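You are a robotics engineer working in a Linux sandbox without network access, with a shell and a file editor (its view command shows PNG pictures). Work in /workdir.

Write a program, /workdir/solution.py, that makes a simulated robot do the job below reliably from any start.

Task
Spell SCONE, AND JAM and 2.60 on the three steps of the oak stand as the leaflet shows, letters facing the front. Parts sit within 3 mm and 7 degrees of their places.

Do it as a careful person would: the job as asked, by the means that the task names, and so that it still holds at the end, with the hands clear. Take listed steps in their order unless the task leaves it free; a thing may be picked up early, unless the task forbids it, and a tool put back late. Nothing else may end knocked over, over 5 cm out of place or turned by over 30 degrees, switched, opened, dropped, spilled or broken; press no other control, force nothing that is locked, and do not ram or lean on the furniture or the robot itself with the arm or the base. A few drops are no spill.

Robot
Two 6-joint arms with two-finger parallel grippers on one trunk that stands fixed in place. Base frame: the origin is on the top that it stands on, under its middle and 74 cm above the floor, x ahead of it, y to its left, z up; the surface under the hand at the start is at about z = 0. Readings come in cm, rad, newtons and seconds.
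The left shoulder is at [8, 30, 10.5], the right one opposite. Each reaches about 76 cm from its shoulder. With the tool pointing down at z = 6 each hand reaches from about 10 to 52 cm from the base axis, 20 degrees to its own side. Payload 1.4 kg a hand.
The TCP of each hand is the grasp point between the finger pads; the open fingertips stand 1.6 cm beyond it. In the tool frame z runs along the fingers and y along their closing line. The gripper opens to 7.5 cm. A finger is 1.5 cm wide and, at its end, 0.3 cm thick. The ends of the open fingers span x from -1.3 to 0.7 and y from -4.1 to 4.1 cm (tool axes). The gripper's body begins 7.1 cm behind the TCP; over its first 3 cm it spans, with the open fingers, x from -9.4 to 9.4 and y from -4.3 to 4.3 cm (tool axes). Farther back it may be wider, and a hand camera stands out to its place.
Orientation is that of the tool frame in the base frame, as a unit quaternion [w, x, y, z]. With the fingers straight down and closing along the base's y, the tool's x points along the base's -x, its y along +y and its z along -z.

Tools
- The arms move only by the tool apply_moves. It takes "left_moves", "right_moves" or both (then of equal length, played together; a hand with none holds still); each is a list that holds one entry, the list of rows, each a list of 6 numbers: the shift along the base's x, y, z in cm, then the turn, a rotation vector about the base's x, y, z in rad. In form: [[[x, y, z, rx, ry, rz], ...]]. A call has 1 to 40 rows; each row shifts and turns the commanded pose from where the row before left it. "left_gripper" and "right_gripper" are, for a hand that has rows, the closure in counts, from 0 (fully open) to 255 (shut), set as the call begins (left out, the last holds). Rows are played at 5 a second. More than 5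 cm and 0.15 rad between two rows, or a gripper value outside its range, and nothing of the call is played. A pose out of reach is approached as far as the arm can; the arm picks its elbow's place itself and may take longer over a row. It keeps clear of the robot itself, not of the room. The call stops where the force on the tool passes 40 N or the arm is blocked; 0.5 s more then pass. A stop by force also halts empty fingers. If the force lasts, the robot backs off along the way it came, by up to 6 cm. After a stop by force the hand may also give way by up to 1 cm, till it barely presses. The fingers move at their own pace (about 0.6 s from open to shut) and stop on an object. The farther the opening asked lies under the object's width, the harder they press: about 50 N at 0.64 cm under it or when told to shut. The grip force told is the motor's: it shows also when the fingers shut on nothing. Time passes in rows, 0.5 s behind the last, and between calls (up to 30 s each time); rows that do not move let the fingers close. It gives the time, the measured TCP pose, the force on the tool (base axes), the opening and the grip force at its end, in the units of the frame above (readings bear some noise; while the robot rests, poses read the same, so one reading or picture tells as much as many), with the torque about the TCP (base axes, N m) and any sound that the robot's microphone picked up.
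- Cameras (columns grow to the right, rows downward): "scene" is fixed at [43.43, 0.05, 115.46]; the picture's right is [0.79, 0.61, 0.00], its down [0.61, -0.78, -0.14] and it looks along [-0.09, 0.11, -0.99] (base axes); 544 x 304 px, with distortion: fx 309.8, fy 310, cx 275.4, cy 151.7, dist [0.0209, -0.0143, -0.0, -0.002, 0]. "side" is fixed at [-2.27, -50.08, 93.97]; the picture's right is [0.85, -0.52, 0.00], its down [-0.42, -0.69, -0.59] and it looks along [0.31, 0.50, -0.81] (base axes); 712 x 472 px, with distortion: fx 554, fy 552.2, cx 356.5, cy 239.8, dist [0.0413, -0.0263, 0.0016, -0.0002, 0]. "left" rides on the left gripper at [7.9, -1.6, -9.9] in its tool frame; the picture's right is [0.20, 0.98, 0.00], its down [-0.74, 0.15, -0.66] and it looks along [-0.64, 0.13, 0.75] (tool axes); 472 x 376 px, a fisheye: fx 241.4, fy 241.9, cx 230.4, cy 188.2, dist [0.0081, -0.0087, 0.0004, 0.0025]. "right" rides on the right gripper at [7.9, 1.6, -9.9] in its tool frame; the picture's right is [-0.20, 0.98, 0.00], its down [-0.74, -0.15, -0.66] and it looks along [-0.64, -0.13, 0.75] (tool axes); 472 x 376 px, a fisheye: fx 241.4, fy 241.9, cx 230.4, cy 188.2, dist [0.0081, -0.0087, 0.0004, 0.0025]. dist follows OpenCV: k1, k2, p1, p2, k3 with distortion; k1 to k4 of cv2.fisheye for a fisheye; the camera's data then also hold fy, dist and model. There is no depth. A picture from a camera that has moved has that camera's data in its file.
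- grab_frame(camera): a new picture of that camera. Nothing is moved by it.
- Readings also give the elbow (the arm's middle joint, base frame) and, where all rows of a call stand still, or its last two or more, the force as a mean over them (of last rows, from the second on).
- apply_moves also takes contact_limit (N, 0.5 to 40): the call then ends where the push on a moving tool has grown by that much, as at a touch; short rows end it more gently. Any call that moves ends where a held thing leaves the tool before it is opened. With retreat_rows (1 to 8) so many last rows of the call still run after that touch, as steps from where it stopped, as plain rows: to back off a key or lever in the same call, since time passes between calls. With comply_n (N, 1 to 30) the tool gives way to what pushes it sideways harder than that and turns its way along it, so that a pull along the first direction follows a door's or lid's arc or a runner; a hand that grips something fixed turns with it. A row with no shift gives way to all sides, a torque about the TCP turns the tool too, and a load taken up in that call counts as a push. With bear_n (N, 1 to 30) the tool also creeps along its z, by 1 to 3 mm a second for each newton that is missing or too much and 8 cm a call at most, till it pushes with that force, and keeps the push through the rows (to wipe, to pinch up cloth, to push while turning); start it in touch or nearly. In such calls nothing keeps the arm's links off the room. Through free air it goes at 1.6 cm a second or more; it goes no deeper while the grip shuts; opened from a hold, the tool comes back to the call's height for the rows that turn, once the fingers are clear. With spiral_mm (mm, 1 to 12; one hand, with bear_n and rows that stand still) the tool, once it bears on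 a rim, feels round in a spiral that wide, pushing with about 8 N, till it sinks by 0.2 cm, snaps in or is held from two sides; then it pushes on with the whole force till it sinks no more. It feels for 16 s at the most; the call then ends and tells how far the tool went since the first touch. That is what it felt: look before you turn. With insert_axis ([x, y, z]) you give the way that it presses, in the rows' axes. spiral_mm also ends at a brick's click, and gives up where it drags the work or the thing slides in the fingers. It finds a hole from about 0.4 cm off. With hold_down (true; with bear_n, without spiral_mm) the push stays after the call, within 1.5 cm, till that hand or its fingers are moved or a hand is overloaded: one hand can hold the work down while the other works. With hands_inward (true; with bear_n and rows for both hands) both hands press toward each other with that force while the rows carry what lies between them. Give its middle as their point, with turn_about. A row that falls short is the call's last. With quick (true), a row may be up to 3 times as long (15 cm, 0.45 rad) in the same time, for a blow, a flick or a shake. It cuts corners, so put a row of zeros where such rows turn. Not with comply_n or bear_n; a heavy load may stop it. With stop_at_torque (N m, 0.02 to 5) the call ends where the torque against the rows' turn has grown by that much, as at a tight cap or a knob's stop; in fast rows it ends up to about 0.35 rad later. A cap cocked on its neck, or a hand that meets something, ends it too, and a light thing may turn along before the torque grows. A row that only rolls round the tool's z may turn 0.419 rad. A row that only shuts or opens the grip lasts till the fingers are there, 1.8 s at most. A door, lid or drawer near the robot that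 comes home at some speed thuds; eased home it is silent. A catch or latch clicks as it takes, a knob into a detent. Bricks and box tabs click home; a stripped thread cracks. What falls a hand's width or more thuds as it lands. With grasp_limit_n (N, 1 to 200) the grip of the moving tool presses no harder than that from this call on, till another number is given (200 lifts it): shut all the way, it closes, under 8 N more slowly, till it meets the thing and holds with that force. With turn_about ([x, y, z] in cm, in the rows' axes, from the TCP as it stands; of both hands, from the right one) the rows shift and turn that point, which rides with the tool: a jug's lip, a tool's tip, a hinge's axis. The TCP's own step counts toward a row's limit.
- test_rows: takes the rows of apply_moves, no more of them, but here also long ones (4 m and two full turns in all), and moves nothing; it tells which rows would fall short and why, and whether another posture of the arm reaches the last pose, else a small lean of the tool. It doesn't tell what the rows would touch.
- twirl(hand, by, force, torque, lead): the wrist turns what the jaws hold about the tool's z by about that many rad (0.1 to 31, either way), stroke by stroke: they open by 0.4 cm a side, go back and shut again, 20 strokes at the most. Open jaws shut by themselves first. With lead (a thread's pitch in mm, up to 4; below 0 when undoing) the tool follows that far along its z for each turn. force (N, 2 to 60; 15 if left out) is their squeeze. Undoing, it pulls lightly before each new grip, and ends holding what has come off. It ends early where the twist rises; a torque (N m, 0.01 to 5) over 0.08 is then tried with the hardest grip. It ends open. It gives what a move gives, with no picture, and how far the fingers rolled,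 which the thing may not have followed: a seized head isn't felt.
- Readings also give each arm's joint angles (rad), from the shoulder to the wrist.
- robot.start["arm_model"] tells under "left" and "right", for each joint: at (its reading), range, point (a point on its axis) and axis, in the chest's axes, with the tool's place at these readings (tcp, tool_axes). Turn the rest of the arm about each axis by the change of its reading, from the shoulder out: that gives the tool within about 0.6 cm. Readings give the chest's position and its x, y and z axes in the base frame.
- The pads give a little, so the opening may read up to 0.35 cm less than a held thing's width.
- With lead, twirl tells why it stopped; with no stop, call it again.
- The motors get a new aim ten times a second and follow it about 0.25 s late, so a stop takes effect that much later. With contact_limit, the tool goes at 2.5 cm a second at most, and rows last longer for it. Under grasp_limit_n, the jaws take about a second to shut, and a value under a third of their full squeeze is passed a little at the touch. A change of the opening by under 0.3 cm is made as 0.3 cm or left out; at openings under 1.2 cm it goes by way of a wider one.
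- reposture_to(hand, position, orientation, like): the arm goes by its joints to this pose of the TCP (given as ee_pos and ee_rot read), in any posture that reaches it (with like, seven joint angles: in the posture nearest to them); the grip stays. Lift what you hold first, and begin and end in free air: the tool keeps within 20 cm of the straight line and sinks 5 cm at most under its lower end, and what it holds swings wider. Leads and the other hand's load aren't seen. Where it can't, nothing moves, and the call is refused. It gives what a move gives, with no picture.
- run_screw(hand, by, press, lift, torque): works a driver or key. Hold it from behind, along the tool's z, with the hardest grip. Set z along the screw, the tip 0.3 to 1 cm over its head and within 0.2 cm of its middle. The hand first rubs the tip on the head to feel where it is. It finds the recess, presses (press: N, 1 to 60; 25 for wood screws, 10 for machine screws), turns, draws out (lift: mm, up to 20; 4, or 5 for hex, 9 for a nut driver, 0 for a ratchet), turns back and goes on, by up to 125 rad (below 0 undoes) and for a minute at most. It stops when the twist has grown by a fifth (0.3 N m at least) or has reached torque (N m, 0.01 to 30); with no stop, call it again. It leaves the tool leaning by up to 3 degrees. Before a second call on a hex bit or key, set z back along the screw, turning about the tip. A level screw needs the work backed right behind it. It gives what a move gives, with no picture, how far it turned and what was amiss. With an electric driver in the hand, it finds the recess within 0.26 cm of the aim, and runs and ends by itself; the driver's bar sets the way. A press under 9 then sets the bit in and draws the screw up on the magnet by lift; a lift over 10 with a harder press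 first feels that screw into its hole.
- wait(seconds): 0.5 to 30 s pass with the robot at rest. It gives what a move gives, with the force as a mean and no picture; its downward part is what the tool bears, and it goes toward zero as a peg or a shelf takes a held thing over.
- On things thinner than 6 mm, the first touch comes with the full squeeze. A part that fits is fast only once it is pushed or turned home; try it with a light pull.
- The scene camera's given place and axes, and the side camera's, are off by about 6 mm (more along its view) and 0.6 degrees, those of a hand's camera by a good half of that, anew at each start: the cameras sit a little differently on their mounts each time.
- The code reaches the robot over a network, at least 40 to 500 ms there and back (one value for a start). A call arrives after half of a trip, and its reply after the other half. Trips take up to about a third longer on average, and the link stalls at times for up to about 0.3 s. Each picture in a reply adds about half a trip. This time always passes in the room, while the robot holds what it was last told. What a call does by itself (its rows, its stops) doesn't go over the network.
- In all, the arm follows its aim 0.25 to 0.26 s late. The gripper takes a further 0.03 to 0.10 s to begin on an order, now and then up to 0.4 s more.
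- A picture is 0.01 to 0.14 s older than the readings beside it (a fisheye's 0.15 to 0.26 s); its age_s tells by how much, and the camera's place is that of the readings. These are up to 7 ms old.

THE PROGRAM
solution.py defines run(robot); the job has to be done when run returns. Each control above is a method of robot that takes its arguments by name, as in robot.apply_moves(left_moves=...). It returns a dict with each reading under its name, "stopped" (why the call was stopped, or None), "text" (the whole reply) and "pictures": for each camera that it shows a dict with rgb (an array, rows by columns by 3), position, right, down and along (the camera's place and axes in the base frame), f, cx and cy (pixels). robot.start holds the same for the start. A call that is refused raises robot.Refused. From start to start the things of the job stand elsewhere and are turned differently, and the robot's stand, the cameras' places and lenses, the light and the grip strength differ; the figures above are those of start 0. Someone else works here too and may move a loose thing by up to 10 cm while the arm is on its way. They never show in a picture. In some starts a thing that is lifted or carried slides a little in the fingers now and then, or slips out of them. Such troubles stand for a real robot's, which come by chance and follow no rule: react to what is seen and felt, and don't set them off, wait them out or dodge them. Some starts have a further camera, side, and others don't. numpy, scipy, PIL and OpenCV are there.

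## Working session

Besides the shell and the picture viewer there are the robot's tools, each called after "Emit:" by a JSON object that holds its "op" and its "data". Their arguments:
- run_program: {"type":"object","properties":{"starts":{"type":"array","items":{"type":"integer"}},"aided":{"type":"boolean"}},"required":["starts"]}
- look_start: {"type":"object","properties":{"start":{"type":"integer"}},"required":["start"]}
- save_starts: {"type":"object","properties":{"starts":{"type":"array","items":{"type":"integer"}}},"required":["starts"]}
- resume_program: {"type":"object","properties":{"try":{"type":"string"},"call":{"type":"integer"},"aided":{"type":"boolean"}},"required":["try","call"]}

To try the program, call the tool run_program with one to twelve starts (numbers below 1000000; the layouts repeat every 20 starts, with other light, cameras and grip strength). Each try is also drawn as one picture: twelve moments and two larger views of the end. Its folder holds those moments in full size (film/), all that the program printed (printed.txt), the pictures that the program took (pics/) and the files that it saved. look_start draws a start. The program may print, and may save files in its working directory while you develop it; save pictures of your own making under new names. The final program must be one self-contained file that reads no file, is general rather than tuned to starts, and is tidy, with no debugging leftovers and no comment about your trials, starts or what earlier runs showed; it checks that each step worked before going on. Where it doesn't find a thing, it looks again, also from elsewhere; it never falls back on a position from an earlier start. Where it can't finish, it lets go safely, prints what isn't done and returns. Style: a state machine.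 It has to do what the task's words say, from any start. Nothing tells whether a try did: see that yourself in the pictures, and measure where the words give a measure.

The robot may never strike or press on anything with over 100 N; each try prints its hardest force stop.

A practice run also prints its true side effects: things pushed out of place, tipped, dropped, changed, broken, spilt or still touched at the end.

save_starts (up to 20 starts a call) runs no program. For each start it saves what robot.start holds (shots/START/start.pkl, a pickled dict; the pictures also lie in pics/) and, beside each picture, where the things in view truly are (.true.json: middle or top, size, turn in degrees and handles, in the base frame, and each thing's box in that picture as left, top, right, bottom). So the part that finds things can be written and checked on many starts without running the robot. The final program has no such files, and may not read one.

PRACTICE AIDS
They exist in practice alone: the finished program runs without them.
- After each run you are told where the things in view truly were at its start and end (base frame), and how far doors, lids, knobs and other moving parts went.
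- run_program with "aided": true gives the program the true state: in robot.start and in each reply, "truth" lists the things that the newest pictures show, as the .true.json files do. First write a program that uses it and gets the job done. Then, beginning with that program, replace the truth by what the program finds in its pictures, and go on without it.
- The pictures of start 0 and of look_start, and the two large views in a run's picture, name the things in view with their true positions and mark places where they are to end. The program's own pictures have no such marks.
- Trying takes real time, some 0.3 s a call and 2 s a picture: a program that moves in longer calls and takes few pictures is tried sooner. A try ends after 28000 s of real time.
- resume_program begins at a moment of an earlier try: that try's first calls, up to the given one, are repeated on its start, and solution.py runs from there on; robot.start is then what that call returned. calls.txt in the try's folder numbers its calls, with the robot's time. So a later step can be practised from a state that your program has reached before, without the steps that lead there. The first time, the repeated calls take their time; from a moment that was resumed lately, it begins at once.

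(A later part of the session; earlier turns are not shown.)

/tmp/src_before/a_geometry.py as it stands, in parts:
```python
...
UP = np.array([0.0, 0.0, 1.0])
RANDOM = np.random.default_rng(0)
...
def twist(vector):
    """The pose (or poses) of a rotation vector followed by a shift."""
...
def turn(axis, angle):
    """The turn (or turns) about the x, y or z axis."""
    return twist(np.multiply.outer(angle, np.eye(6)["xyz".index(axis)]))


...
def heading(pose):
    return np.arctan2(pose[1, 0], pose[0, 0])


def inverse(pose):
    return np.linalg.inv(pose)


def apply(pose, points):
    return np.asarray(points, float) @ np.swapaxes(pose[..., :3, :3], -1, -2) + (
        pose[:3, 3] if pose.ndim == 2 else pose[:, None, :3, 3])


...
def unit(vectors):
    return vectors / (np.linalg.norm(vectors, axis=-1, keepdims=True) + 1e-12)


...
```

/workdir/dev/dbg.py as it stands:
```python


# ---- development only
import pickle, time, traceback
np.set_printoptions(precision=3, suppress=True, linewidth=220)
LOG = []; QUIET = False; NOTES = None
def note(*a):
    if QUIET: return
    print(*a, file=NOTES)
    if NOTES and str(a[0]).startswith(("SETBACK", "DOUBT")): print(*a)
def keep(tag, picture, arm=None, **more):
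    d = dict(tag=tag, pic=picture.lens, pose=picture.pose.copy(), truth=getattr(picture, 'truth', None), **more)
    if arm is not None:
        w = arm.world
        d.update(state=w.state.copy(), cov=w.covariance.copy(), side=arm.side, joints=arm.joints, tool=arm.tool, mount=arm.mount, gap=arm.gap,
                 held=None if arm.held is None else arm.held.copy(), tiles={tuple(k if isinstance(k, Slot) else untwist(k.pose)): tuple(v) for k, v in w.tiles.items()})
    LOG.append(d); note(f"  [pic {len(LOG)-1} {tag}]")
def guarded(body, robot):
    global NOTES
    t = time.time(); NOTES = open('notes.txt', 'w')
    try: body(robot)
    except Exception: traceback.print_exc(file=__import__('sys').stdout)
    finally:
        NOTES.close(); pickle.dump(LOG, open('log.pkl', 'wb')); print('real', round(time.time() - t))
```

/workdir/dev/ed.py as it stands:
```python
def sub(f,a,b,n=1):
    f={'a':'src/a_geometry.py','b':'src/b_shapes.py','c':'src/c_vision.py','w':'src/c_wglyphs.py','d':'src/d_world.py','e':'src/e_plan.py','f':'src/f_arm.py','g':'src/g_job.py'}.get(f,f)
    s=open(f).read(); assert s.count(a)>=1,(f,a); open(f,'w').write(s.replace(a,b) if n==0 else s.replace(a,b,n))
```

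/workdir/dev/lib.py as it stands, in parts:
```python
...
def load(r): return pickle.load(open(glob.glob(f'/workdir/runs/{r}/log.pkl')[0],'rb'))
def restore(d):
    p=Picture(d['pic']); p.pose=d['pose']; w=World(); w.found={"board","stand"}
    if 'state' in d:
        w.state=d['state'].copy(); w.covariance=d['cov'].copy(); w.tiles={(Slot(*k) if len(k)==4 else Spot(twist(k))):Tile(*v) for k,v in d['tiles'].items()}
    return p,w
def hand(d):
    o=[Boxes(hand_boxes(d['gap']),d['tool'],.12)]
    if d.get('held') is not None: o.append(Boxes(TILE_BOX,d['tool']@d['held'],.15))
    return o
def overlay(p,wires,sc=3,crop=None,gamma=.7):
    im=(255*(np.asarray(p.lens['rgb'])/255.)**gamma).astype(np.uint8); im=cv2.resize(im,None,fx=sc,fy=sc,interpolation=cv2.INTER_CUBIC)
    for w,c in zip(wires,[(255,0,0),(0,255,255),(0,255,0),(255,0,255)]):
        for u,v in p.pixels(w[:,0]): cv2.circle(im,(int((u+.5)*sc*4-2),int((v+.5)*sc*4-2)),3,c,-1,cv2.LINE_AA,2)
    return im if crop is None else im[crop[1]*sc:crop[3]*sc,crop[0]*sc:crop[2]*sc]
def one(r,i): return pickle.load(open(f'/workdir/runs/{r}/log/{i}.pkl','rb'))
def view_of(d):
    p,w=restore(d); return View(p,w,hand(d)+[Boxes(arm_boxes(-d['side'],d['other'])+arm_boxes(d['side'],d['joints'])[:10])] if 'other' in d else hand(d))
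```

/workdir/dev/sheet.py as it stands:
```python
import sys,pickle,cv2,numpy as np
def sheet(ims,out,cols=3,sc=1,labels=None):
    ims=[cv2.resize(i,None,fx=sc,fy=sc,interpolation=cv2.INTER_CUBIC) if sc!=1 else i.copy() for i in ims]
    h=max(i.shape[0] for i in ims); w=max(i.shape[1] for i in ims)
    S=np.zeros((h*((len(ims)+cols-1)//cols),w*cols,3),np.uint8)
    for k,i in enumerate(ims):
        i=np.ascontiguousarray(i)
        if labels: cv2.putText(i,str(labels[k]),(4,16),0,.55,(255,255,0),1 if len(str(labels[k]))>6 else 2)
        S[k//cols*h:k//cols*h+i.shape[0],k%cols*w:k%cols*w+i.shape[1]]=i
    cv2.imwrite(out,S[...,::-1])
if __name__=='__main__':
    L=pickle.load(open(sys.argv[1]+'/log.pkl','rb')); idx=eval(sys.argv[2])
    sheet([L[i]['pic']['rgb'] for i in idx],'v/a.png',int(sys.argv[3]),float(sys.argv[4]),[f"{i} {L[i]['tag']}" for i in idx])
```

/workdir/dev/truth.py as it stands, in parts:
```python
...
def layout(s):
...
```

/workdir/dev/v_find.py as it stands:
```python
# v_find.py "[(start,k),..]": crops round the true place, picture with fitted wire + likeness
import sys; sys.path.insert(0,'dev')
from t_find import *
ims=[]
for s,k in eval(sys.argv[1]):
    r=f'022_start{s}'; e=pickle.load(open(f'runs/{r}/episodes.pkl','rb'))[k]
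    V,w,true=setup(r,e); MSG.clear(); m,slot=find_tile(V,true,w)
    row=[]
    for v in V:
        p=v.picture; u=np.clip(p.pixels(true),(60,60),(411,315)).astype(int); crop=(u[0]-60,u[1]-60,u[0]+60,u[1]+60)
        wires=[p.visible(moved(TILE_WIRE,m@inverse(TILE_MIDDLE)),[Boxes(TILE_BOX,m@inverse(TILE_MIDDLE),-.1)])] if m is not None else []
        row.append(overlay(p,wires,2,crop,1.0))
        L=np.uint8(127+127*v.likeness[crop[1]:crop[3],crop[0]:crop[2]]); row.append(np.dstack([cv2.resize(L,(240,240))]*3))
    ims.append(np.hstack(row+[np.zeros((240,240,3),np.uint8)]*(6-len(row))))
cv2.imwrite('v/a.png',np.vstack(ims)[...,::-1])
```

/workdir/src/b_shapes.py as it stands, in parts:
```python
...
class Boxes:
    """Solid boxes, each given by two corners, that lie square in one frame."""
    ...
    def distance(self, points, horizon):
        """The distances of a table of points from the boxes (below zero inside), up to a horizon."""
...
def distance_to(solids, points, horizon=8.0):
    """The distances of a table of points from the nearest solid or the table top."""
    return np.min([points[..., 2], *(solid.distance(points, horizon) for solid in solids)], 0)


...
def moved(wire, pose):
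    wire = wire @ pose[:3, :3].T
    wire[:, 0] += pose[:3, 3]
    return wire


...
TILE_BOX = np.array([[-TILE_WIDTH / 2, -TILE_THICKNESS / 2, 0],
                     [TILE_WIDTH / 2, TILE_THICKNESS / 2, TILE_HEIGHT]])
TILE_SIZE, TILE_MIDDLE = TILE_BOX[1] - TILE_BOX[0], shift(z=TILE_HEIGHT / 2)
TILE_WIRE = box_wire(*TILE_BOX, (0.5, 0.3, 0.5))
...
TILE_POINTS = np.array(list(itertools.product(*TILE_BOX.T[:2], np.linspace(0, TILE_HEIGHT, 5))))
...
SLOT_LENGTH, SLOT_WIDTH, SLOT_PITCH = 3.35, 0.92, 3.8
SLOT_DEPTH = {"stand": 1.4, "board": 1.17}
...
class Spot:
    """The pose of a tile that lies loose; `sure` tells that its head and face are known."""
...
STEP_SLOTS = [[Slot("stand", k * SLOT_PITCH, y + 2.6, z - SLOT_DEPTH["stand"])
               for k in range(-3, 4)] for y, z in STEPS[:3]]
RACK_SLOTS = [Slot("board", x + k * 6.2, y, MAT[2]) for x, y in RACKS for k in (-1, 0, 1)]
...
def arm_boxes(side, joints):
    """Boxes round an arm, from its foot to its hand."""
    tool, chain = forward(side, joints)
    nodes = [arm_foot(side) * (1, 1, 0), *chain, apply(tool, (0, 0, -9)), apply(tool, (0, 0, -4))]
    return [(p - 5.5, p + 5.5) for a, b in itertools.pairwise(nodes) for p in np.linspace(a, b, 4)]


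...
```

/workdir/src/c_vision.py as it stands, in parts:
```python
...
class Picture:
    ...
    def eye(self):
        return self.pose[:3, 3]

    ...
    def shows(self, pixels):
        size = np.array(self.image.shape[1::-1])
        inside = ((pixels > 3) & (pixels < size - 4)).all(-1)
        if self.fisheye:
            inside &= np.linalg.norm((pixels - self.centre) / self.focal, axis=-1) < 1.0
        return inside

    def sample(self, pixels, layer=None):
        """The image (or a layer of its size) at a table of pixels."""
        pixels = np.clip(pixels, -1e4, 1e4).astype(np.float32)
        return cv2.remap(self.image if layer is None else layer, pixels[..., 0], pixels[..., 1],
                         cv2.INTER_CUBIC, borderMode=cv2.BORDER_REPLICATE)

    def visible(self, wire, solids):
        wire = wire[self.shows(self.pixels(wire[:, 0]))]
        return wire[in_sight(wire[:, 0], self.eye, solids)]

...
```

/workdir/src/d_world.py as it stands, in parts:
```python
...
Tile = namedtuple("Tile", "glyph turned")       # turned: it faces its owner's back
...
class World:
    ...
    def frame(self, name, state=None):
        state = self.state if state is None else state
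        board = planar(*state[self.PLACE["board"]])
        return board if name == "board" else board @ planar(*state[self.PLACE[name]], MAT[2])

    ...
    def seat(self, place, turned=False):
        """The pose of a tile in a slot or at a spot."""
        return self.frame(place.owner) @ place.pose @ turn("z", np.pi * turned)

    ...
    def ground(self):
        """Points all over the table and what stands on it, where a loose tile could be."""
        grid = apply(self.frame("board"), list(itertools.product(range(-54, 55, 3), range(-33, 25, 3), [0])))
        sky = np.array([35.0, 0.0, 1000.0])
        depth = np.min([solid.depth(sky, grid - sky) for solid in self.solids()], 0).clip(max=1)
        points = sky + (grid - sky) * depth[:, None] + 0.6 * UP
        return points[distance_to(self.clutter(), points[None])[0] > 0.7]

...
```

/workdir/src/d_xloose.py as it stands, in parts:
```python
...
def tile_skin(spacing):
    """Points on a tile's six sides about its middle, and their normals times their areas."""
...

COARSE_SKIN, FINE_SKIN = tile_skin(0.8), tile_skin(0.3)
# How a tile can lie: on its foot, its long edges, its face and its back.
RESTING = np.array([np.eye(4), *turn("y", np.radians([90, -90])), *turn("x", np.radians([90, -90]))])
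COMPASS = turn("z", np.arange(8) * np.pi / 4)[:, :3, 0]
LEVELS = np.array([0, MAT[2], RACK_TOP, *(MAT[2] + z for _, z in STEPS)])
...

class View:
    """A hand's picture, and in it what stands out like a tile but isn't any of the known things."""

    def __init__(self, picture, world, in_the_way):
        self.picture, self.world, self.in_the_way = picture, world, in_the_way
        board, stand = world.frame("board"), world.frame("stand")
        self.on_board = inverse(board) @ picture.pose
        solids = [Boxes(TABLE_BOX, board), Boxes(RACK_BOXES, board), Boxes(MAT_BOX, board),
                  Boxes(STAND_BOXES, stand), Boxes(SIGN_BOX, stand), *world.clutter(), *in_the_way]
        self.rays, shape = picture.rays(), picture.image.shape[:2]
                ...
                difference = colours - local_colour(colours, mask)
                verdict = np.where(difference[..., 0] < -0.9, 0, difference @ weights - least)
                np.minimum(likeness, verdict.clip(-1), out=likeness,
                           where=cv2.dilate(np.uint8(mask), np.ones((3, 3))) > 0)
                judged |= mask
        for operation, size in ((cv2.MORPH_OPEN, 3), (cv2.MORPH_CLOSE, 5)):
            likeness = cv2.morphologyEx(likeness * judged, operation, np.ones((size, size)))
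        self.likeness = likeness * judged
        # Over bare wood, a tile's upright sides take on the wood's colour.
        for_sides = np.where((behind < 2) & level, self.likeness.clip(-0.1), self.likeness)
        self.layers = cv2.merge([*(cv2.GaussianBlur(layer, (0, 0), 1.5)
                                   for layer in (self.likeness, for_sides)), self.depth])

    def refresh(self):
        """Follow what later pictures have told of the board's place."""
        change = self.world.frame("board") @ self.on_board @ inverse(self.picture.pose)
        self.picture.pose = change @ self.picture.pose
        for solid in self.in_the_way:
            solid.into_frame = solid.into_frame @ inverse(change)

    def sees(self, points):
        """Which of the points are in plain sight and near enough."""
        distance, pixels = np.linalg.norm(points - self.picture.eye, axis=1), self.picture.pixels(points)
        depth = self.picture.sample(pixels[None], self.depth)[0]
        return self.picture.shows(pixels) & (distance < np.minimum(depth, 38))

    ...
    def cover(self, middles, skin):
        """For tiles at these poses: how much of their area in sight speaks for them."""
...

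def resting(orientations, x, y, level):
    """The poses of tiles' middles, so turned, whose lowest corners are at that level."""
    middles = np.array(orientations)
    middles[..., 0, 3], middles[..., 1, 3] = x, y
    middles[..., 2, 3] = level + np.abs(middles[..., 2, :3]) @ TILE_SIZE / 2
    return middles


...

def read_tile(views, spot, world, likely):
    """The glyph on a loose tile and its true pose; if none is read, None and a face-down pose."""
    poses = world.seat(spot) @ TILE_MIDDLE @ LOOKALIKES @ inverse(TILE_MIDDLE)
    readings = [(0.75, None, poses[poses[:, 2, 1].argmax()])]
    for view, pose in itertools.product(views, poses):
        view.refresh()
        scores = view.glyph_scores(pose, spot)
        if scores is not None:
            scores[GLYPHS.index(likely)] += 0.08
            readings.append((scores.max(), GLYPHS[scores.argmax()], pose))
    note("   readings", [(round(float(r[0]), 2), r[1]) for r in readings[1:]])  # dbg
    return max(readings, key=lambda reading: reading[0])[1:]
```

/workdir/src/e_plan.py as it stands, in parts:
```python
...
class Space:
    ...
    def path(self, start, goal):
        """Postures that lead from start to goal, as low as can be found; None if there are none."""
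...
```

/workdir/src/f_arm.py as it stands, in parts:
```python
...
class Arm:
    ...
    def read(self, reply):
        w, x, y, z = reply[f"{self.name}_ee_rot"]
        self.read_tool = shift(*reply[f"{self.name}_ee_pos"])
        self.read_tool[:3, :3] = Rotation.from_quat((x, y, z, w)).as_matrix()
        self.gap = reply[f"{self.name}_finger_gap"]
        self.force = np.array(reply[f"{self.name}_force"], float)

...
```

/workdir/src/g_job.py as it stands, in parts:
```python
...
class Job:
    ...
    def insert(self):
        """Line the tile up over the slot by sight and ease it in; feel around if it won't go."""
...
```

View /workdir/v/a.png

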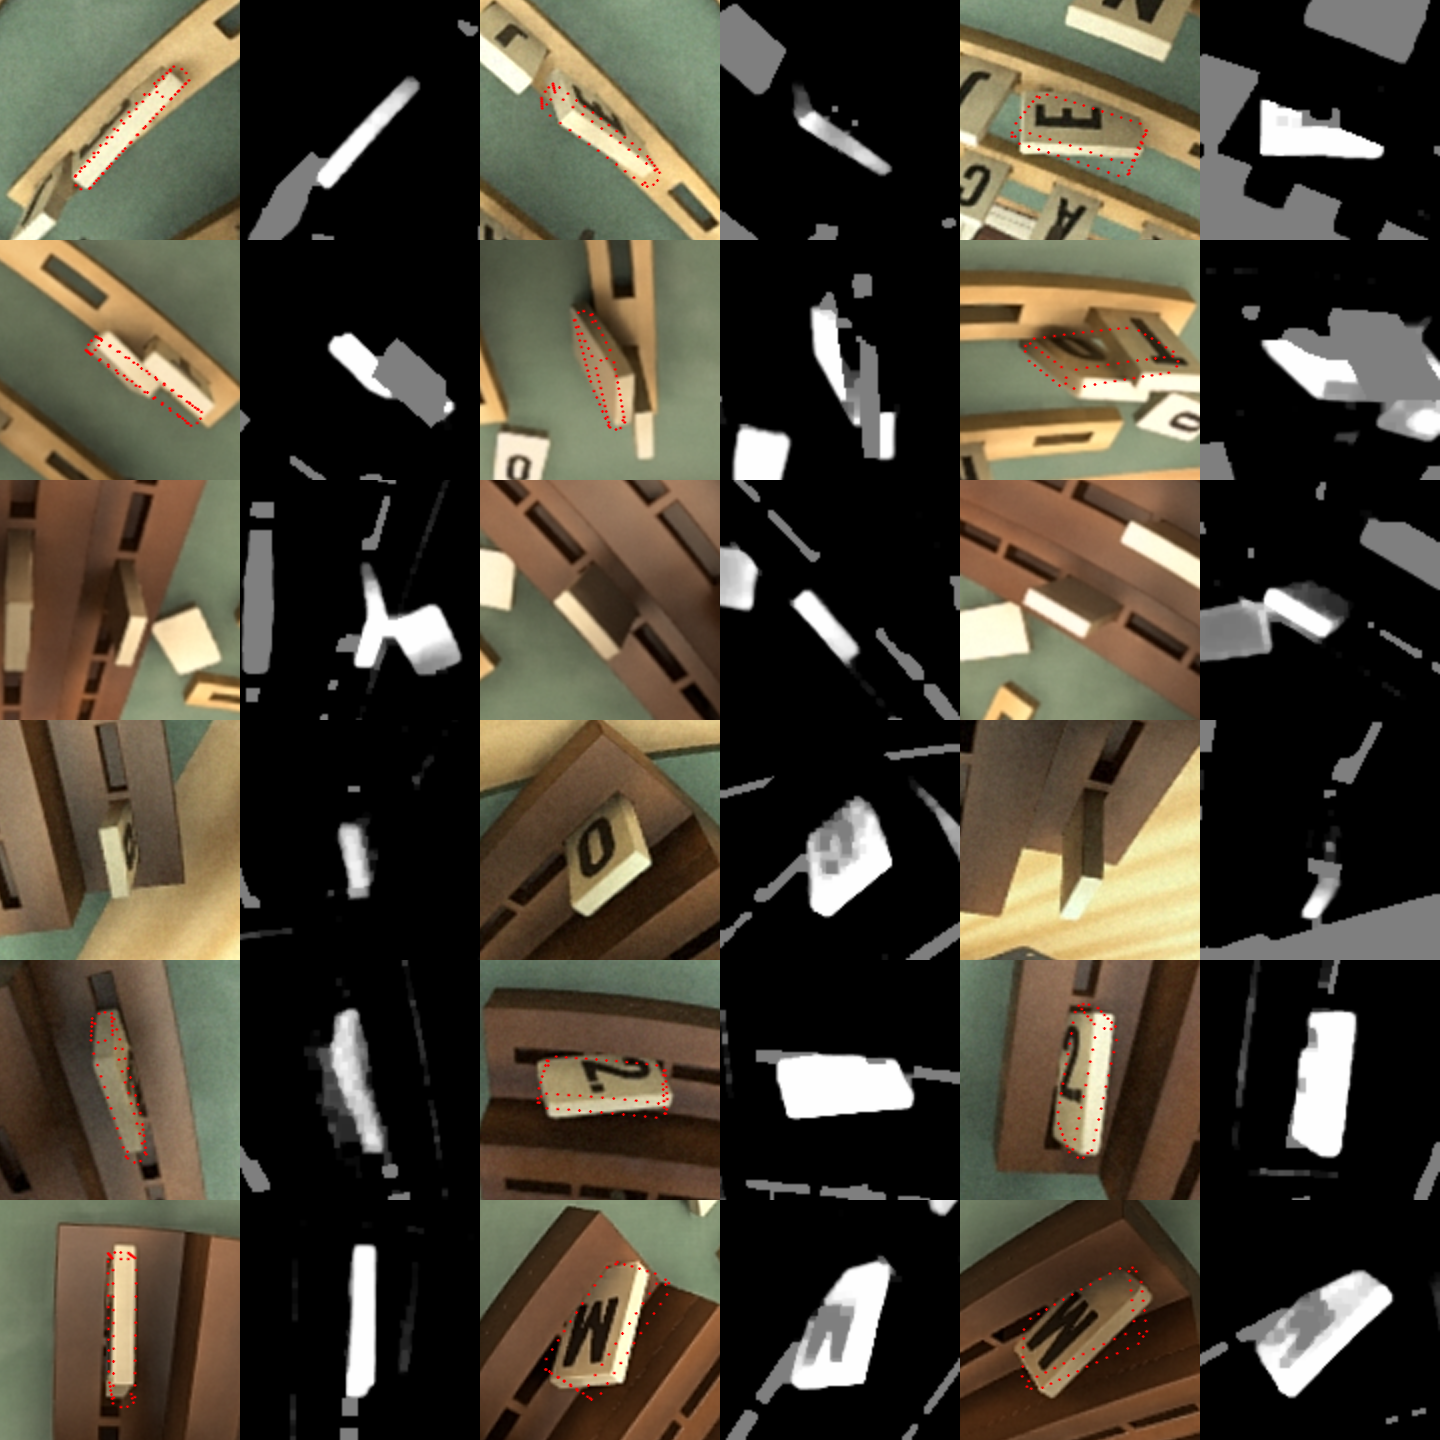

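```bash
cd /workdir && cp -r src /tmp/src_023 && cat > /tmp/e2.py <<'EOF'
import sys; sys.path.insert(0,'dev')
from ed import sub
X='src/d_xloose.py'
sub(X,'''COARSE_SKIN, FINE_SKIN = tile_skin(0.8), tile_skin(0.3)
''','''COARSE_SKIN, FINE_SKIN = tile_skin(0.8), tile_skin(0.3)
TILE_EDGES = moved(TILE_WIRE, inverse(TILE_MIDDLE))
EDGE_WEIGHT, SIDE_FLOOR = 0.25, -0.4
''')
sub(X,'''class View:
''','''def edge_field(image):
    """At each pixel, a vector as long as it lies on an edge, at twice the angle of that edge."""
    dx, dy = (cv2.Sobel(np.log(image + 20), -1, *order) / 8 for order in ((1, 0), (0, 1)))
    field = np.dstack([(dy * dy - dx * dx).sum(2), -2 * (dx * dy).sum(2)])
    nearby = cv2.dilate((dx * dx + dy * dy).sum(2), np.ones((5, 5)))
    return cv2.GaussianBlur(field / (nearby[..., None] + 0.04 ** 2), (0, 0), 1.0)


class View:
''')
sub(X,'''        # Over bare wood, a tile's upright sides take on the wood's colour.
        for_sides = np.where((behind < 2) & level, self.likeness.clip(-0.1), self.likeness)
''','''        # A tile's upright sides may be in the shade, and over bare wood they take on its colour.
        for_sides = np.maximum(self.likeness, np.where((behind < 2) & level, -0.1, SIDE_FLOOR),
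                               dtype=np.float32)
        self.edges = cv2.merge([*cv2.split(edge_field(picture.image)), self.depth])
''')
s=open(X).read()
a=s.index('def resting(orientations'); b=s.index('def read_tile')
s=s[:a].rstrip('\n')+'''

    def outline(self, middles):
        """For tiles at these poses: how much of their edges in sight lie on the picture's."""
        points, ways = TILE_EDGES[:, 0], TILE_EDGES[:, 1]
        eyes = apply(inverse(middles), [self.picture.eye])
        in_front = ((eyes - points) * np.sign(points) * (ways == 0) > 0).any(2)
        pixels, ahead = (self.picture.pixels(apply(middles, points + a * ways)) for a in (0, 0.02))
        x, y = np.moveaxis(unit(ahead - pixels), -1, 0)
        cosine, sine, depth = np.moveaxis(self.picture.sample(pixels, self.edges), -1, 0)
        seen = self.picture.shows(pixels) & (np.linalg.norm(eyes - points, axis=2) < depth + 0.2)
        return ((cosine * (x * x - y * y) + sine * 2 * x * y) * (in_front & seen)).sum(1)

    def merit(self, middles, skin):
        return self.cover(middles, skin) + EDGE_WEIGHT * self.outline(middles)


def resting(orientations, x, y, level):
    """The poses of tiles' middles, so turned, whose lowest corners are at that level."""
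    middles = np.array(orientations)
    middles[..., 0, 3], middles[..., 1, 3] = x, y
    middles[..., 2, 3] = level + np.abs(middles[..., 2, :3]) @ TILE_SIZE / 2
    return middles


def jolts(count, sizes):
    """Random small moves: turns about and shifts along each axis, of about these sizes."""
    moves = RANDOM.normal(size=(count, 6)) * (RANDOM.random((count, 6)) < 0.7)
    return twist(moves * sizes * (0.25, 0.25, 0.25, 0.6, 0.6, 0.6))


def evolve(poses, merits, freedom, axes=np.eye(4)):
    """The best merit and pose that are bred from these poses by the free moves in those axes."""
    for size in np.geomspace(1.0, 0.04, 16):
        scores = merits(poses, COARSE_SKIN if size > 0.25 else FINE_SKIN)
        poses = poses[np.argsort(-scores)[:int(5 + 150 * size ** 2)]]
        parents = RANDOM.choice(poses, int(150 + 1500 * size))
        children = axes @ jolts(len(parents), size * np.array(freedom)) @ inverse(axes)
        children[:, :3, :3] = children[:, :3, :3] @ parents[:, :3, :3]
        children[:, :3, 3] += parents[:, :3, 3]
        poses = np.vstack([poses, children])
    return scores.max(), poses[0]


def find_tile(views, place, world, count=4000):
    """The pose of the unknown tile near a place (None if there is none), and the slot it is in.

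    It may lie square on a level top, lean in any way, stick in a slot askew or stand in one.
    """
    for view in views:
        view.refresh()
    solids = world.solids()
    slots = [slot for slot in itertools.chain(RACK_SLOTS, *STEP_SLOTS) if slot not in world.tiles
             and np.linalg.norm(world.seat(slot)[:3, 3] + 2 * UP - place) < 6]
    hollows = [Boxes([(-SLOT_LENGTH / 2, -0.6, 0), (SLOT_LENGTH / 2, 0.6, SLOT_DEPTH[slot.owner])],
                     world.seat(slot)) for slot in slots]

    def merits(middles, skin):
        points = apply(middles, np.vstack([COARSE_SKIN[0], TILE_POINTS - TILE_MIDDLE[:3, 3]]))
        gaps = np.max([distance_to(solids, points, 2.0),
                       *(-hollow.distance(points, 2.0) for hollow in hollows)], 0)
        halves = (points - middles[:, None, :3, 3]) @ COMPASS.T > 0
        unsupported = np.where(halves, gaps[..., None], 2.0).min(1).max(1)
        flaws = np.maximum(unsupported - 0.1, 0) - np.minimum(gaps.min(1), 0)
        return sum(view.merit(middles, skin) - 5 * flaws for view in views)

    options = []
    levels = LEVELS[(LEVELS > place[2] - 6.5) & (LEVELS < place[2] + 2) | (LEVELS == 0)]
    for favour, freedom in ((1.04, (0, 0, 1, 1, 1, 0)), (1.0, (1, 1, 1, 1, 1, 1))):
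        turns = turn("z", RANDOM.uniform(0, 2 * np.pi, count)) @ jolts(count, 1.5 * np.array(freedom))
        poses = resting(turns @ RANDOM.choice(RESTING, count),
                        *RANDOM.normal(place[:2], 1.2, (count, 2)).T, RANDOM.choice(levels, count))
        merit, middle = evolve(poses, merits, freedom)
        options.append((favour * merit, middle, None))
    for owner in {slot.owner for slot in slots}:
        seats = np.array([world.seat(slot) for slot in slots if slot.owner == owner])
        poses = resting(turn("y", RANDOM.uniform(0, np.pi, count)), RANDOM.uniform(-3, 3, count), 0,
                        RANDOM.uniform(0, SLOT_DEPTH[owner], count))
        options.append((*evolve(RANDOM.choice(seats, count) @ poses, merits, (0, 1, 0, 1, 0, 1),
                                turn("z", heading(seats[0]))), None))
    for slot in slots:
        middle = world.seat(slot) @ TILE_MIDDLE
        options.append((1.14 * merits(middle[None], FINE_SKIN).item(), middle, slot))
    note("   options", np.array([o[0] for o in options]))  # dbg
    merit, middle, slot = max(options, key=lambda option: option[0])
    note("   find", np.array([sum(v.cover(middle[None], FINE_SKIN).item() for v in views), sum(v.outline(middle[None]).item() for v in views)]), slot, middle[:3, 3], middle[2, :3])  # dbg
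    return (middle if merit > 10 else None), slot


'''+s[b:]
open(X,'w').write(s)
EOF
python3 /tmp/e2.py; cat > dev/t_find.py <<'EOF'
# evaluate find_tile on the episodes of run 022: t_find.py part parts [pos|neg] [k=v ...]
import sys,os; sys.path.insert(0,'dev')
from lib import *
import lib
from truth import layout
MSG=[]; lib.note=lambda *a: MSG.append(a)
def episodes(r): return pickle.load(open(f'runs/{r}/episodes.pkl','rb'))
def to_world(r,w,c):
    S,B=layout(int(r.split('start')[1])%20); c=np.array(c)
    onstand=np.abs(apply(inverse(S),c)[:2]/(16,10)).max()<1
    return apply(w.frame('stand')@inverse(S),c) if onstand else apply(w.frame('board')@inverse(B),c)
def setup(r,k,n=3):
    E=episodes(r); e=E[k]; V=[]; D=[one(r,i) for i in e['pics'][:n]]
    for d in D:
        p,w=restore(d)
        for j in range(k):
            f=f'/tmp/fits/{r}_{j}.npy'
            if E[j]['kind']=='drop' and os.path.exists(f): w.tiles[Spot(np.load(f))]=Tile('A',False)
        V.append(View(p,w,hand(d)+[Boxes(arm_boxes(-d['side'],d['other'])+arm_boxes(d['side'],d['joints'])[:10])]))
    for v in V: v.world=w; v.refresh()
    return V,w,to_world(r,w,e['true']['centre'])
if __name__=='__main__':
  os.makedirs('/tmp/fits',exist_ok=True)
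  for a in sys.argv[4:]: setattr(lib,a.split('=')[0],eval(a.split('=')[1]))
  for r in [r[5:] for r in sorted(glob.glob('runs/022_*')) if os.path.exists(r+'/episodes.pkl') and '311' not in r][int(sys.argv[1])::int(sys.argv[2])]:
    E=episodes(r)
    for k,e in enumerate(E):
        if len(e['pics'])<2: continue
        V,w,true=setup(r,k); MSG.clear(); t=time.time(); rng=np.random.default_rng(k); place=true+rng.normal(size=3)*.5
        if sys.argv[3]=='neg':
            g=w.ground(); drops=np.array([to_world(r,w,x['true']['centre']) for x in E[:k+1]])
            ok=np.all([v.sees(g) for v in V],0)&(np.linalg.norm(g[:,None,:2]-drops[:,:2],axis=2).min(1)>9)
            if not ok.any(): continue
            g=g[ok]; place=g[np.argmax(g[:,2]*.1+rng.random(len(g)))]
        m,slot=find_tile(V,place,w)
        f=[a for a in MSG if a[0].strip()=='find'][0]; o=[a for a in MSG if a[0].strip()=='options'][0]
        if sys.argv[3]=='neg':
            print(r[9:],k,'neg',f[3].round(1),np.abs(f[4]).round(1),'cover,edge',np.round(f[1],1),'best',o[1].max().round(1),'dist',np.linalg.norm(drops-f[3],axis=1).min().round(1),flush=True); continue
        g=None
        if m is not None:
            spot=Spot(inverse(w.frame('board'))@m@inverse(TILE_MIDDLE)); w.tiles[spot]=Tile('A',False); g=read_tile(V,spot,w,e['glyph'])[0]
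            if np.linalg.norm(f[3]-true)<1: np.save(f'/tmp/fits/{r}_{k}.npy',spot.pose)
        T=e['true']['tilt']; dt=np.degrees(np.arccos(min(1,abs(f[4][2]))))-min(T,180-T); err=np.linalg.norm(f[3]-true)
        print('BAD' if err>.25 or abs(dt)>4 or m is None else 'ok ',r[9:],k,e['kind'],e['glyph'],g or '-','z',e['true']['centre'][2],'tilt',T,f'{dt:+.0f} err {err:.2f}','cover,edge',np.round(f[1],1),'slot' if slot else '',np.sort(o[1])[::-1][:3].round(1),o[1].argmax(),f'{time.time()-t:.0f}s',flush=True)
EOF
sed -i 's/r=f.022_start{s}.; e=pickle.*/r=f"022_start{s}"/; s/setup(r,e)/setup(r,k)/' dev/v_find.py
export OMP_NUM_THREADS=1 OPENBLAS_NUM_THREADS=1; (python3 dev/t_find.py 0 2 pos > /tmp/f0.txt 2>&1 &  python3 dev/t_find.py 1 2 pos > /tmp/f1.txt 2>&1; wait); cat /tmp/f0.txt /tmp/f1.txt
```

```text
ok  210 0 drop O O z 2.0 tilt 80 +0 err 0.06 cover,edge [25.9 82.6]  [46.6 35.1 -4.3] 1 6s
ok  210 1 drop M M z 2.6 tilt 90 -0 err 0.05 cover,edge [14.9 66.2]  [32.7 32.3] 0 4s
ok  210 2 drop D D z 2.6 tilt 90 -0 err 0.07 cover,edge [15.1 63.5]  [32.2 31.4] 0 4s
ok  210 3 drop C C z 2.6 tilt 90 -0 err 0.08 cover,edge [16.  59.2]  [32.1 31.1] 0 4s
ok  210 4 drop S S z 0.4 tilt 90 -0 err 0.04 cover,edge [15.3 49.8]  [28.8 27.7] 0 3s
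ok  210 5 drop J J z 6.4 tilt 0 +0 err 0.05 cover,edge [17.8 70.1]  [36.7 35.5  9.2] 0 6s
ok  301 0 slot D D z 8.8 tilt 0 +0 err 0.10 cover,edge [12.3 48.3] slot [27.8 25.8 25.4] 4 6s
ok  301 1 drop E - z 3.5 tilt 66 +2 err 0.10 cover,edge [ 5.6 54.4]  [19.2 17.9 13.3] 1 6s
ok  301 2 drop S - z 2.0 tilt 90 -0 err 0.09 cover,edge [21.1 80.2]  [41.2 26.7] 1 4s
ok  301 3 drop M - z 2.6 tilt 90 -0 err 0.04 cover,edge [12.6 64.8]  [30.  28.9 10.6] 0 6s
ok  301 4 drop 6 6 z 4.0 tilt 90 -0 err 0.05 cover,edge [21.4 66.9]  [39.7 39.6 21.2] 0 6s
ok  301 5 drop 2 2 z 5.0 tilt 0 +0 err 0.06 cover,edge [ 0.9 52.1]  [14.5 14.3  4.9] 0 7s
ok  303 0 drop J - z 2.9 tilt 121 -0 err 0.15 cover,edge [19.6 72.7]  [37.7  9.  -1.9] 1 6s
ok  303 1 drop E - z 2.1 tilt 90 -0 err 0.11 cover,edge [11.9 49.9]  [24.4 13.1  0.4] 1 6s
ok  303 2 drop M - z 9.0 tilt 90 -0 err 0.09 cover,edge [17.2 63.5]  [34.4 33.2 19.2] 0 6s
ok  303 3 slot 6 6 z 5.0 tilt 0 +0 err 0.15 cover,edge [ 8.7 33.5] slot [19.4 18.3 18.3] 4 6s
ok  303 4 drop 2 2 z 2.6 tilt 90 -0 err 0.09 cover,edge [13.4 61.1]  [29.8 28.7] 0 4s
ok  303 5 drop C - z 1.4 tilt 90 -0 err 0.05 cover,edge [24.3 64. ]  [41.9 40.2] 0 4s
ok  303 6 drop S - z 2.3 tilt 74 +1 err 0.08 cover,edge [10.1 66.2]  [26.6  8.6 -0.2] 1 6s
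ok  306 0 slot O O z 5.0 tilt 0 +0 err 0.03 cover,edge [ 4.  39.9] slot [16.  15.5 15.4] 3 6s
ok  306 1 drop 0 - z 2.6 tilt 90 -0 err 0.22 cover,edge [12.6 63.4]  [28.4 28.4] 1 4s
ok  306 2 slot E E z 12.6 tilt 0 +0 err 0.12 cover,edge [16.9 48.3] slot [33.  30.4 29.2] 4 6s
ok  306 3 drop D - z 7.8 tilt 90 -1 err 0.12 cover,edge [30.3 78.2]  [49.9 49.8  6.3] 1 6s
ok  306 4 drop C C z 2.0 tilt 90 -0 err 0.07 cover,edge [24.7 66.9]  [41.4 35. ] 1 4s
ok  306 5 slot S S z 5.0 tilt 0 +0 err 0.02 cover,edge [ 5.6 39.6] slot [17.7 15.9 15.8] 3 6s
ok  309 0 drop 2 2 z 2.1 tilt 75 +1 err 0.04 cover,edge [25.3 68.8]  [42.5 29.4 -5.1] 1 6s
ok  309 1 drop D - z 2.2 tilt 109 +0 err 0.08 cover,edge [15.5 60.7]  [30.6 14.8] 1 4s
ok  309 2 drop M M z 2.6 tilt 90 -0 err 0.07 cover,edge [10.6 73.3]  [28.9 28.7] 1 4s
ok  309 3 drop 6 - z 2.6 tilt 90 -0 err 0.11 cover,edge [15.8 56.3]  [31.  30.7  7.5] 0 6s
ok  309 4 drop 0 - z 2.1 tilt 74 +0 err 0.06 cover,edge [22.1 64.5]  [38.2 22.1 -2.5] 1 6s
ok  309 5 drop O O z 3.8 tilt 0 +0 err 0.05 cover,edge [ 8.3 48.1]  [21.2 20.3 -1. ] 0 6s
ok  309 6 drop C - z 11.6 tilt 90 -0 err 0.09 cover,edge [32.5 79.2]  [54.4 54.   9. ] 0 6s
ok  309 7 drop E E z 9.0 tilt 90 -0 err 0.08 cover,edge [15.3 62.8]  [32.2 31.6  5.8] 0 6s
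ok  316 0 slot E E z 12.6 tilt 0 +0 err 0.07 cover,edge [14.7 50.3] slot [31.1 28.  27.8] 4 6s
ok  316 1 drop C C z 2.1 tilt 90 -0 err 0.09 cover,edge [28.1 71.1]  [45.9 31.6] 1 4s
ok  316 2 drop 0 0 z 2.1 tilt 90 -1 err 0.06 cover,edge [26.1 71.6]  [44.  25.6 -5.2] 1 6s
ok  316 3 slot D D z 8.8 tilt 0 +0 err 0.10 cover,edge [12.3 43.6] slot [26.4 25.  24.8] 4 6s
ok  316 4 slot S S z 12.6 tilt 0 +0 err 0.07 cover,edge [10.5 47.3] slot [25.5 24.5 23.7] 4 6s
ok  316 5 drop O O z 1.3 tilt 74 -1 err 0.15 cover,edge [34.8 80.5]  [54.9 41.2] 1 4s
ok  316 6 drop M - z 4.9 tilt 61 +1 err 0.12 cover,edge [16.2 57.6]  [30.5 30.3 20.3] 1 6s
ok  316 7 drop J J z 3.8 tilt 0 +0 err 0.03 cover,edge [ 8.1 56.1]  [23.  22.1 -3.9] 0 6s
ok  300 0 slot J J z 8.8 tilt 0 +0 err 0.03 cover,edge [12.9 49.9] slot [29.  26.2 26.2] 4 6s
ok  300 1 drop M M z 2.6 tilt 90 -0 err 0.05 cover,edge [16.7 66.2]  [34.6 34.1] 0 4s
ok  300 2 drop O - z 1.4 tilt 90 -0 err 0.09 cover,edge [28.3 72.7]  [48.3 47. ] 0 4s
ok  300 3 drop 0 0 z 12.8 tilt 90 -0 err 0.14 cover,edge [12.  62.8]  [28.8 27.7  1.1] 0 6s
ok  300 4 drop 6 6 z 2.6 tilt 90 -0 err 0.06 cover,edge [16.9 63.4]  [34.  32.8 -6. ] 0 6s
ok  300 5 drop E E z 2.3 tilt 90 -1 err 0.09 cover,edge [11.  57.4]  [22.1 17.9] 1 4s
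ok  302 0 drop J - z 2.5 tilt 90 -0 err 0.09 cover,edge [25.6 57.1]  [39.9 22.8 -1.6] 1 6s
ok  302 1 drop 0 - z 1.4 tilt 90 -0 err 0.04 cover,edge [27.6 66. ]  [45.9 45.7] 0 4s
ok  305 0 slot J J z 8.8 tilt 0 +0 err 0.07 cover,edge [15.4 42.9] slot [29.8 27.5 26.8] 4 6s
ok  305 1 drop 0 0 z 1.4 tilt 90 -0 err 0.03 cover,edge [29.9 73.7]  [50.3 48.3] 0 4s
ok  305 2 drop M - z 1.4 tilt 90 -0 err 0.12 cover,edge [16.4 68.3]  [33.4 32.6  2.7] 1 6s
ok  305 3 drop C - z 1.4 tilt 90 -0 err 0.06 cover,edge [24.8 71.2]  [44.3 43.  -2.3] 0 6s
ok  305 4 drop 2 2 z 1.4 tilt 90 -0 err 0.03 cover,edge [24.5 64. ]  [42.2 40.5] 0 4s
ok  305 5 drop O - z 3.7 tilt 157 -0 err 0.04 cover,edge [ 6.1 57.8]  [15.4  7.3  3.1] 1 6s
ok  305 6 drop E E z 2.1 tilt 76 +1 err 0.09 cover,edge [17.9 62.1]  [33.4 19.6 -3.9] 1 6s
ok  305 7 slot 6 - z 5.0 tilt 0 +0 err 0.02 cover,edge [ 1.7 42.5] slot [14.1 13.1 12.6] 4 6s
ok  308 0 drop M - z 2.1 tilt 106 +2 err 0.10 cover,edge [32.1 71.8]  [50.  29.2 -3.4] 1 6s
ok  308 1 drop 2 - z 2.6 tilt 90 -0 err 0.08 cover,edge [17.3 65.2]  [35.  33.7] 0 4s
ok  308 2 drop E E z 1.4 tilt 90 -0 err 0.02 cover,edge [25.2 70.1]  [44.5 42.8] 0 4s
ok  308 3 drop D D z 4.0 tilt 90 -0 err 0.06 cover,edge [24.  73.8]  [44.1 42.5 11. ] 0 6s
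ok  308 4 slot O O z 12.6 tilt 0 +0 err 0.03 cover,edge [ 5.5 45.6] slot [19.3 17.2 17.1] 4 6s
ok  308 5 drop 6 - z 1.4 tilt 90 -0 err 0.11 cover,edge [30.9 71.7]  [50.8 48.8] 0 4s
ok  308 6 drop S - z 2.4 tilt 106 -0 err 0.05 cover,edge [19.8 63.1]  [35.5 22.  -3.2] 1 6s
ok  308 7 drop J - z 2.1 tilt 90 -2 err 0.14 cover,edge [16.7 59.7]  [31.1 17.3] 1 4s
ok  312 0 drop 2 - z 5.1 tilt 108 +1 err 0.09 cover,edge [16.2 61.7]  [31.7 22.7 22.3] 1 6s
ok  312 1 drop M - z 0.4 tilt 90 -0 err 0.07 cover,edge [19.6 61.7]  [36.4 35.8] 0 4s
ok  312 2 drop D D z 3.8 tilt 0 +0 err 0.07 cover,edge [12.2 59.9]  [28.2 27.2] 0 4s
ok  312 3 drop O - z 1.4 tilt 90 -0 err 0.06 cover,edge [29.8 68.5]  [48.7 47.8 -5.7] 0 6s
ok  312 4 slot S S z 5.0 tilt 0 +0 err 0.11 cover,edge [11.1 52.2] slot [27.6 24.7 24.5] 4 6s
ok  312 5 drop E - z 2.6 tilt 90 -0 err 0.09 cover,edge [13.6 70.1]  [31.2 30.5] 1 4s
```

```bash
cd /workdir && cat > /tmp/e3.py <<'EOF'
import sys; sys.path.insert(0,'dev')
from ed import sub
X='src/d_xloose.py'
s=open(X).read()
a=s.index('    for owner in {slot.owner'); b=s.index('    for slot in slots:\n        middle')
s=s[:a]+s[b:]
open(X,'w').write(s)
sub(X,'''def evolve(poses, merits, freedom, axes=np.eye(4)):
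    """The best merit and pose that are bred from these poses by the free moves in those axes."""''','''def evolve(poses, merits, freedom):
    """The best merit and pose that are bred from these poses by the moves that are free."""''')
sub(X,'''axes @ jolts(len(parents), size * np.array(freedom)) @ inverse(axes)''','''jolts(len(parents), size * freedom)''')
sub(X,'''It may lie square on a level top, lean in any way, stick in a slot askew or stand in one.''','''It may lie square on a level top, lean in any way, even into a slot, or stand in a slot.''')
sub(X,'''((1.04, (0, 0, 1, 1, 1, 0)), (1.0, (1, 1, 1, 1, 1, 1)))''','''((1.04, np.array([0, 0, 1, 1, 1, 0])), (1.0, np.ones(6)))''')
sub(X,'1.5 * np.array(freedom)','1.5 * freedom')
EOF
python3 /tmp/e3.py; export OMP_NUM_THREADS=1 OPENBLAS_NUM_THREADS=1; (python3 dev/t_find.py 0 2 neg > /tmp/f0.txt 2>&1 &  python3 dev/t_find.py 1 2 neg > /tmp/f1.txt 2>&1; wait); cat /tmp/f0.txt /tmp/f1.txt | sed 's/.*best \([-0-9.]*\) .*/\1 &/' | sort -rn | cut -d' ' -f2- | head -24; cat /tmp/f0.txt /tmp/f1.txt | wc -l
```

```text
210 1 neg [52.8  5.7  6.1] [0.2 0.9 0.5] cover,edge [-1.  48.4] best 11.1 dist 17.2
305 4 neg [52.8 -0.1  7.1] [0.6 0.3 0.8] cover,edge [-0.1 31. ] best 7.7 dist 16.8
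309 2 neg [38.5 45.2  5. ] [0.  0.1 1. ] cover,edge [-0.4 31.3] best 7.5 dist 14.7
300 3 neg [47.8 -2.4  8.7] [0.8 0.6 0.2] cover,edge [-0.2 30.2] best 7.3 dist 12.2
301 5 neg [ 52.5 -39.8   1.9] [0.7 0.7 0.2] cover,edge [-3.4 41.8] best 7.1 dist 14.7
300 5 neg [48.6 -2.6  9. ] [1. 0. 0.] cover,edge [-0.3 26.9] best 6.6 dist 12.4
210 3 neg [52.7  6.2  4.7] [0.1 0.8 0.6] cover,edge [-0.1 26.6] best 6.6 dist 14.4
309 5 neg [ 46.1 -34.6   2.1] [0.8 0.5 0.2] cover,edge [-1.7 32.8] best 6.4 dist 12.6
312 5 neg [43.  31.6  5. ] [0. 0. 1.] cover,edge [-1.3 30.7] best 6.3 dist 12.9
301 0 neg [ 35.2 -14.5  10.1] [0.  0.2 1. ] cover,edge [-0.5 26.3] best 6.1 dist 18.4
316 7 neg [45.4 38.7  5. ] [0. 0. 1.] cover,edge [-0.3 24.8] best 5.9 dist 16.9
305 7 neg [26.6 23.1  5.3] [0.3 0.  1. ] cover,edge [-1.2 29.1] best 5.9 dist 12.1
312 2 neg [39.1 13.1 22.3] [1.  0.1 0. ] cover,edge [-0.6 24.4] best 5.5 dist 21.1
309 3 neg [ 31.2 -13.4   5. ] [0. 0. 1.] cover,edge [-1.5 26.9] best 5.5 dist 13.9
303 2 neg [ 46.6 -12.8   2.6] [1.  0.3 0.1] cover,edge [-3.2 34.6] best 5.4 dist 14.3
308 2 neg [37.6 26.6  5. ] [0. 0. 1.] cover,edge [ 0.2 18.5] best 5.1 dist 5.5
305 2 neg [42.8 37.   5. ] [0.  0.1 1. ] cover,edge [-0.7 22.7] best 5.0 dist 13.5
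305 3 neg [49.7 13.6  5.2] [0.9 0.2 0.4] cover,edge [-0.3 20.1] best 4.7 dist 11.4
308 3 neg [32.9 -2.4 12.9] [0.9 0.3 0. ] cover,edge [-1.8 25.2] best 4.5 dist 20.2
306 4 neg [42.5 30.3  5. ] [0.  0.1 1. ] cover,edge [-2.1 26.1] best 4.4 dist 14.5
316 2 neg [43.1 -8.9  3.8] [0. 0. 1.] cover,edge [-1.1 20.1] best 4.1 dist 11.3
308 6 neg [ 27.2 -26.    5. ] [0. 0. 1.] cover,edge [-3.2 27.7] best 3.9 dist 13.4
309 7 neg [34.6 -3.8 13.8] [0.1 0.4 0.9] cover,edge [-1.1 19. ] best 3.7 dist 13.0
210 4 neg [ 46.9 -20.1   5. ] [0. 0. 1.] cover,edge [-3.1 26.1] best 3.6 dist 10.2
64
```

```bash
cd /workdir && export OMP_NUM_THREADS=1 OPENBLAS_NUM_THREADS=1; grep -n "examine\|   find\|pic 3[5-9]" runs/021_start207/notes.txt | head -8; grep -n "examine\|   find\|pic 5[0-4]" runs/021_start210/notes.txt | head; cat > dev/v_find2.py <<'EOF'
# v_find2.py RUN "[pics]" "[place]" ...
import sys; sys.path.insert(0,'dev')
from lib import *
ims=[]
for r,pics,place in zip(sys.argv[1::3],sys.argv[2::3],sys.argv[3::3]):
    V=[view_of(one(r,i)) for i in eval(pics)]; w=V[-1].world; place=np.array(eval(place))
    for v in V: v.world=w
    m,slot=find_tile(V,place,w); row=[]
    for v in V[:3]:
        p=v.picture; u=np.clip(p.pixels(place),(60,60),(411,315)).astype(int); crop=(u[0]-60,u[1]-60,u[0]+60,u[1]+60)
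        wires=[p.visible(moved(TILE_WIRE,m@inverse(TILE_MIDDLE)),[Boxes(TILE_BOX,m@inverse(TILE_MIDDLE),-.1)])] if m is not None else []
        row.append(overlay(p,wires,2,crop,1.0))
        L=np.uint8(127+127*v.likeness[crop[1]:crop[3],crop[0]:crop[2]]); row.append(np.dstack([cv2.resize(L,(240,240))]*3))
    ims.append(np.hstack(row+[np.zeros((240,240,3),np.uint8)]*(6-len(row))))
cv2.imwrite('v/a.png',np.vstack(ims)[...,::-1])
EOF
ls runs/021_start207 runs/021_start210 | head -20
```

```text
136:   examine [46.694 15.021  2.125]
154:   find [32.867] None [47.582 16.334  1.4  ] [ 0. -1.  0.]
314:  [pic 35 board]
319:   examine [ 45.698 -35.532   3.8  ]
324:  [pic 36 glance]
329:  [pic 37 glance]
334:  [pic 38 glance]
336:   find [0.074] None [ 45.81  -34.697   3.8  ] [-0.996  0.084  0.   ]
326:   examine [31.187 12.746  2.263]
346:   find [16.058] None [31.133 12.773  2.646] [-0.751 -0.659 -0.037]
448:  [pic 50 stand]
453:   examine [28.004  8.27   5.   ]
459:  [pic 51 glance]
465:  [pic 52 glance]
471:  [pic 53 glance]
473:   find [-0.282] Slot(owner='stand', x=7.6, y=-5.700000000000001, z=1.2000000000000002) [28.006  8.272  5.   ] [0. 0. 1.]
474:   examine [31.712 12.93   1.863]
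480:  [pic 54 glance]
runs/021_start207:
calls.txt
film
film.png
log
notes.txt
pics
printed.txt
solution.py

runs/021_start210:
calls.txt
film
film.png
log
notes.txt
pics
printed.txt
solution.py
```

```bash
cd /workdir && export OMP_NUM_THREADS=1 OPENBLAS_NUM_THREADS=1; sed -i 's/(middle if merit > 10 else None)/(middle if merit > 3.5 * len(views) else None)/' src/d_xloose.py; python3 dev/v_find2.py 021_start207 "[36,37,38]" "[45.7,-35.5,3.8]" 021_start210 "[51,52,53]" "[28,8.27,5]"
```

```text
   options [ 6.938 14.39  -0.704]
   find [ 2.002 49.704] None [ 45.673 -34.684   3.606] [0.912 0.001 0.411]
   options [15.158 15.732 -4.569 16.685 -7.634]
   find [ 2.818 47.271] Slot(owner='stand', x=7.6, y=-5.700000000000001, z=1.2000000000000002) [28.006  8.272  5.   ] [0. 0. 1.]
```

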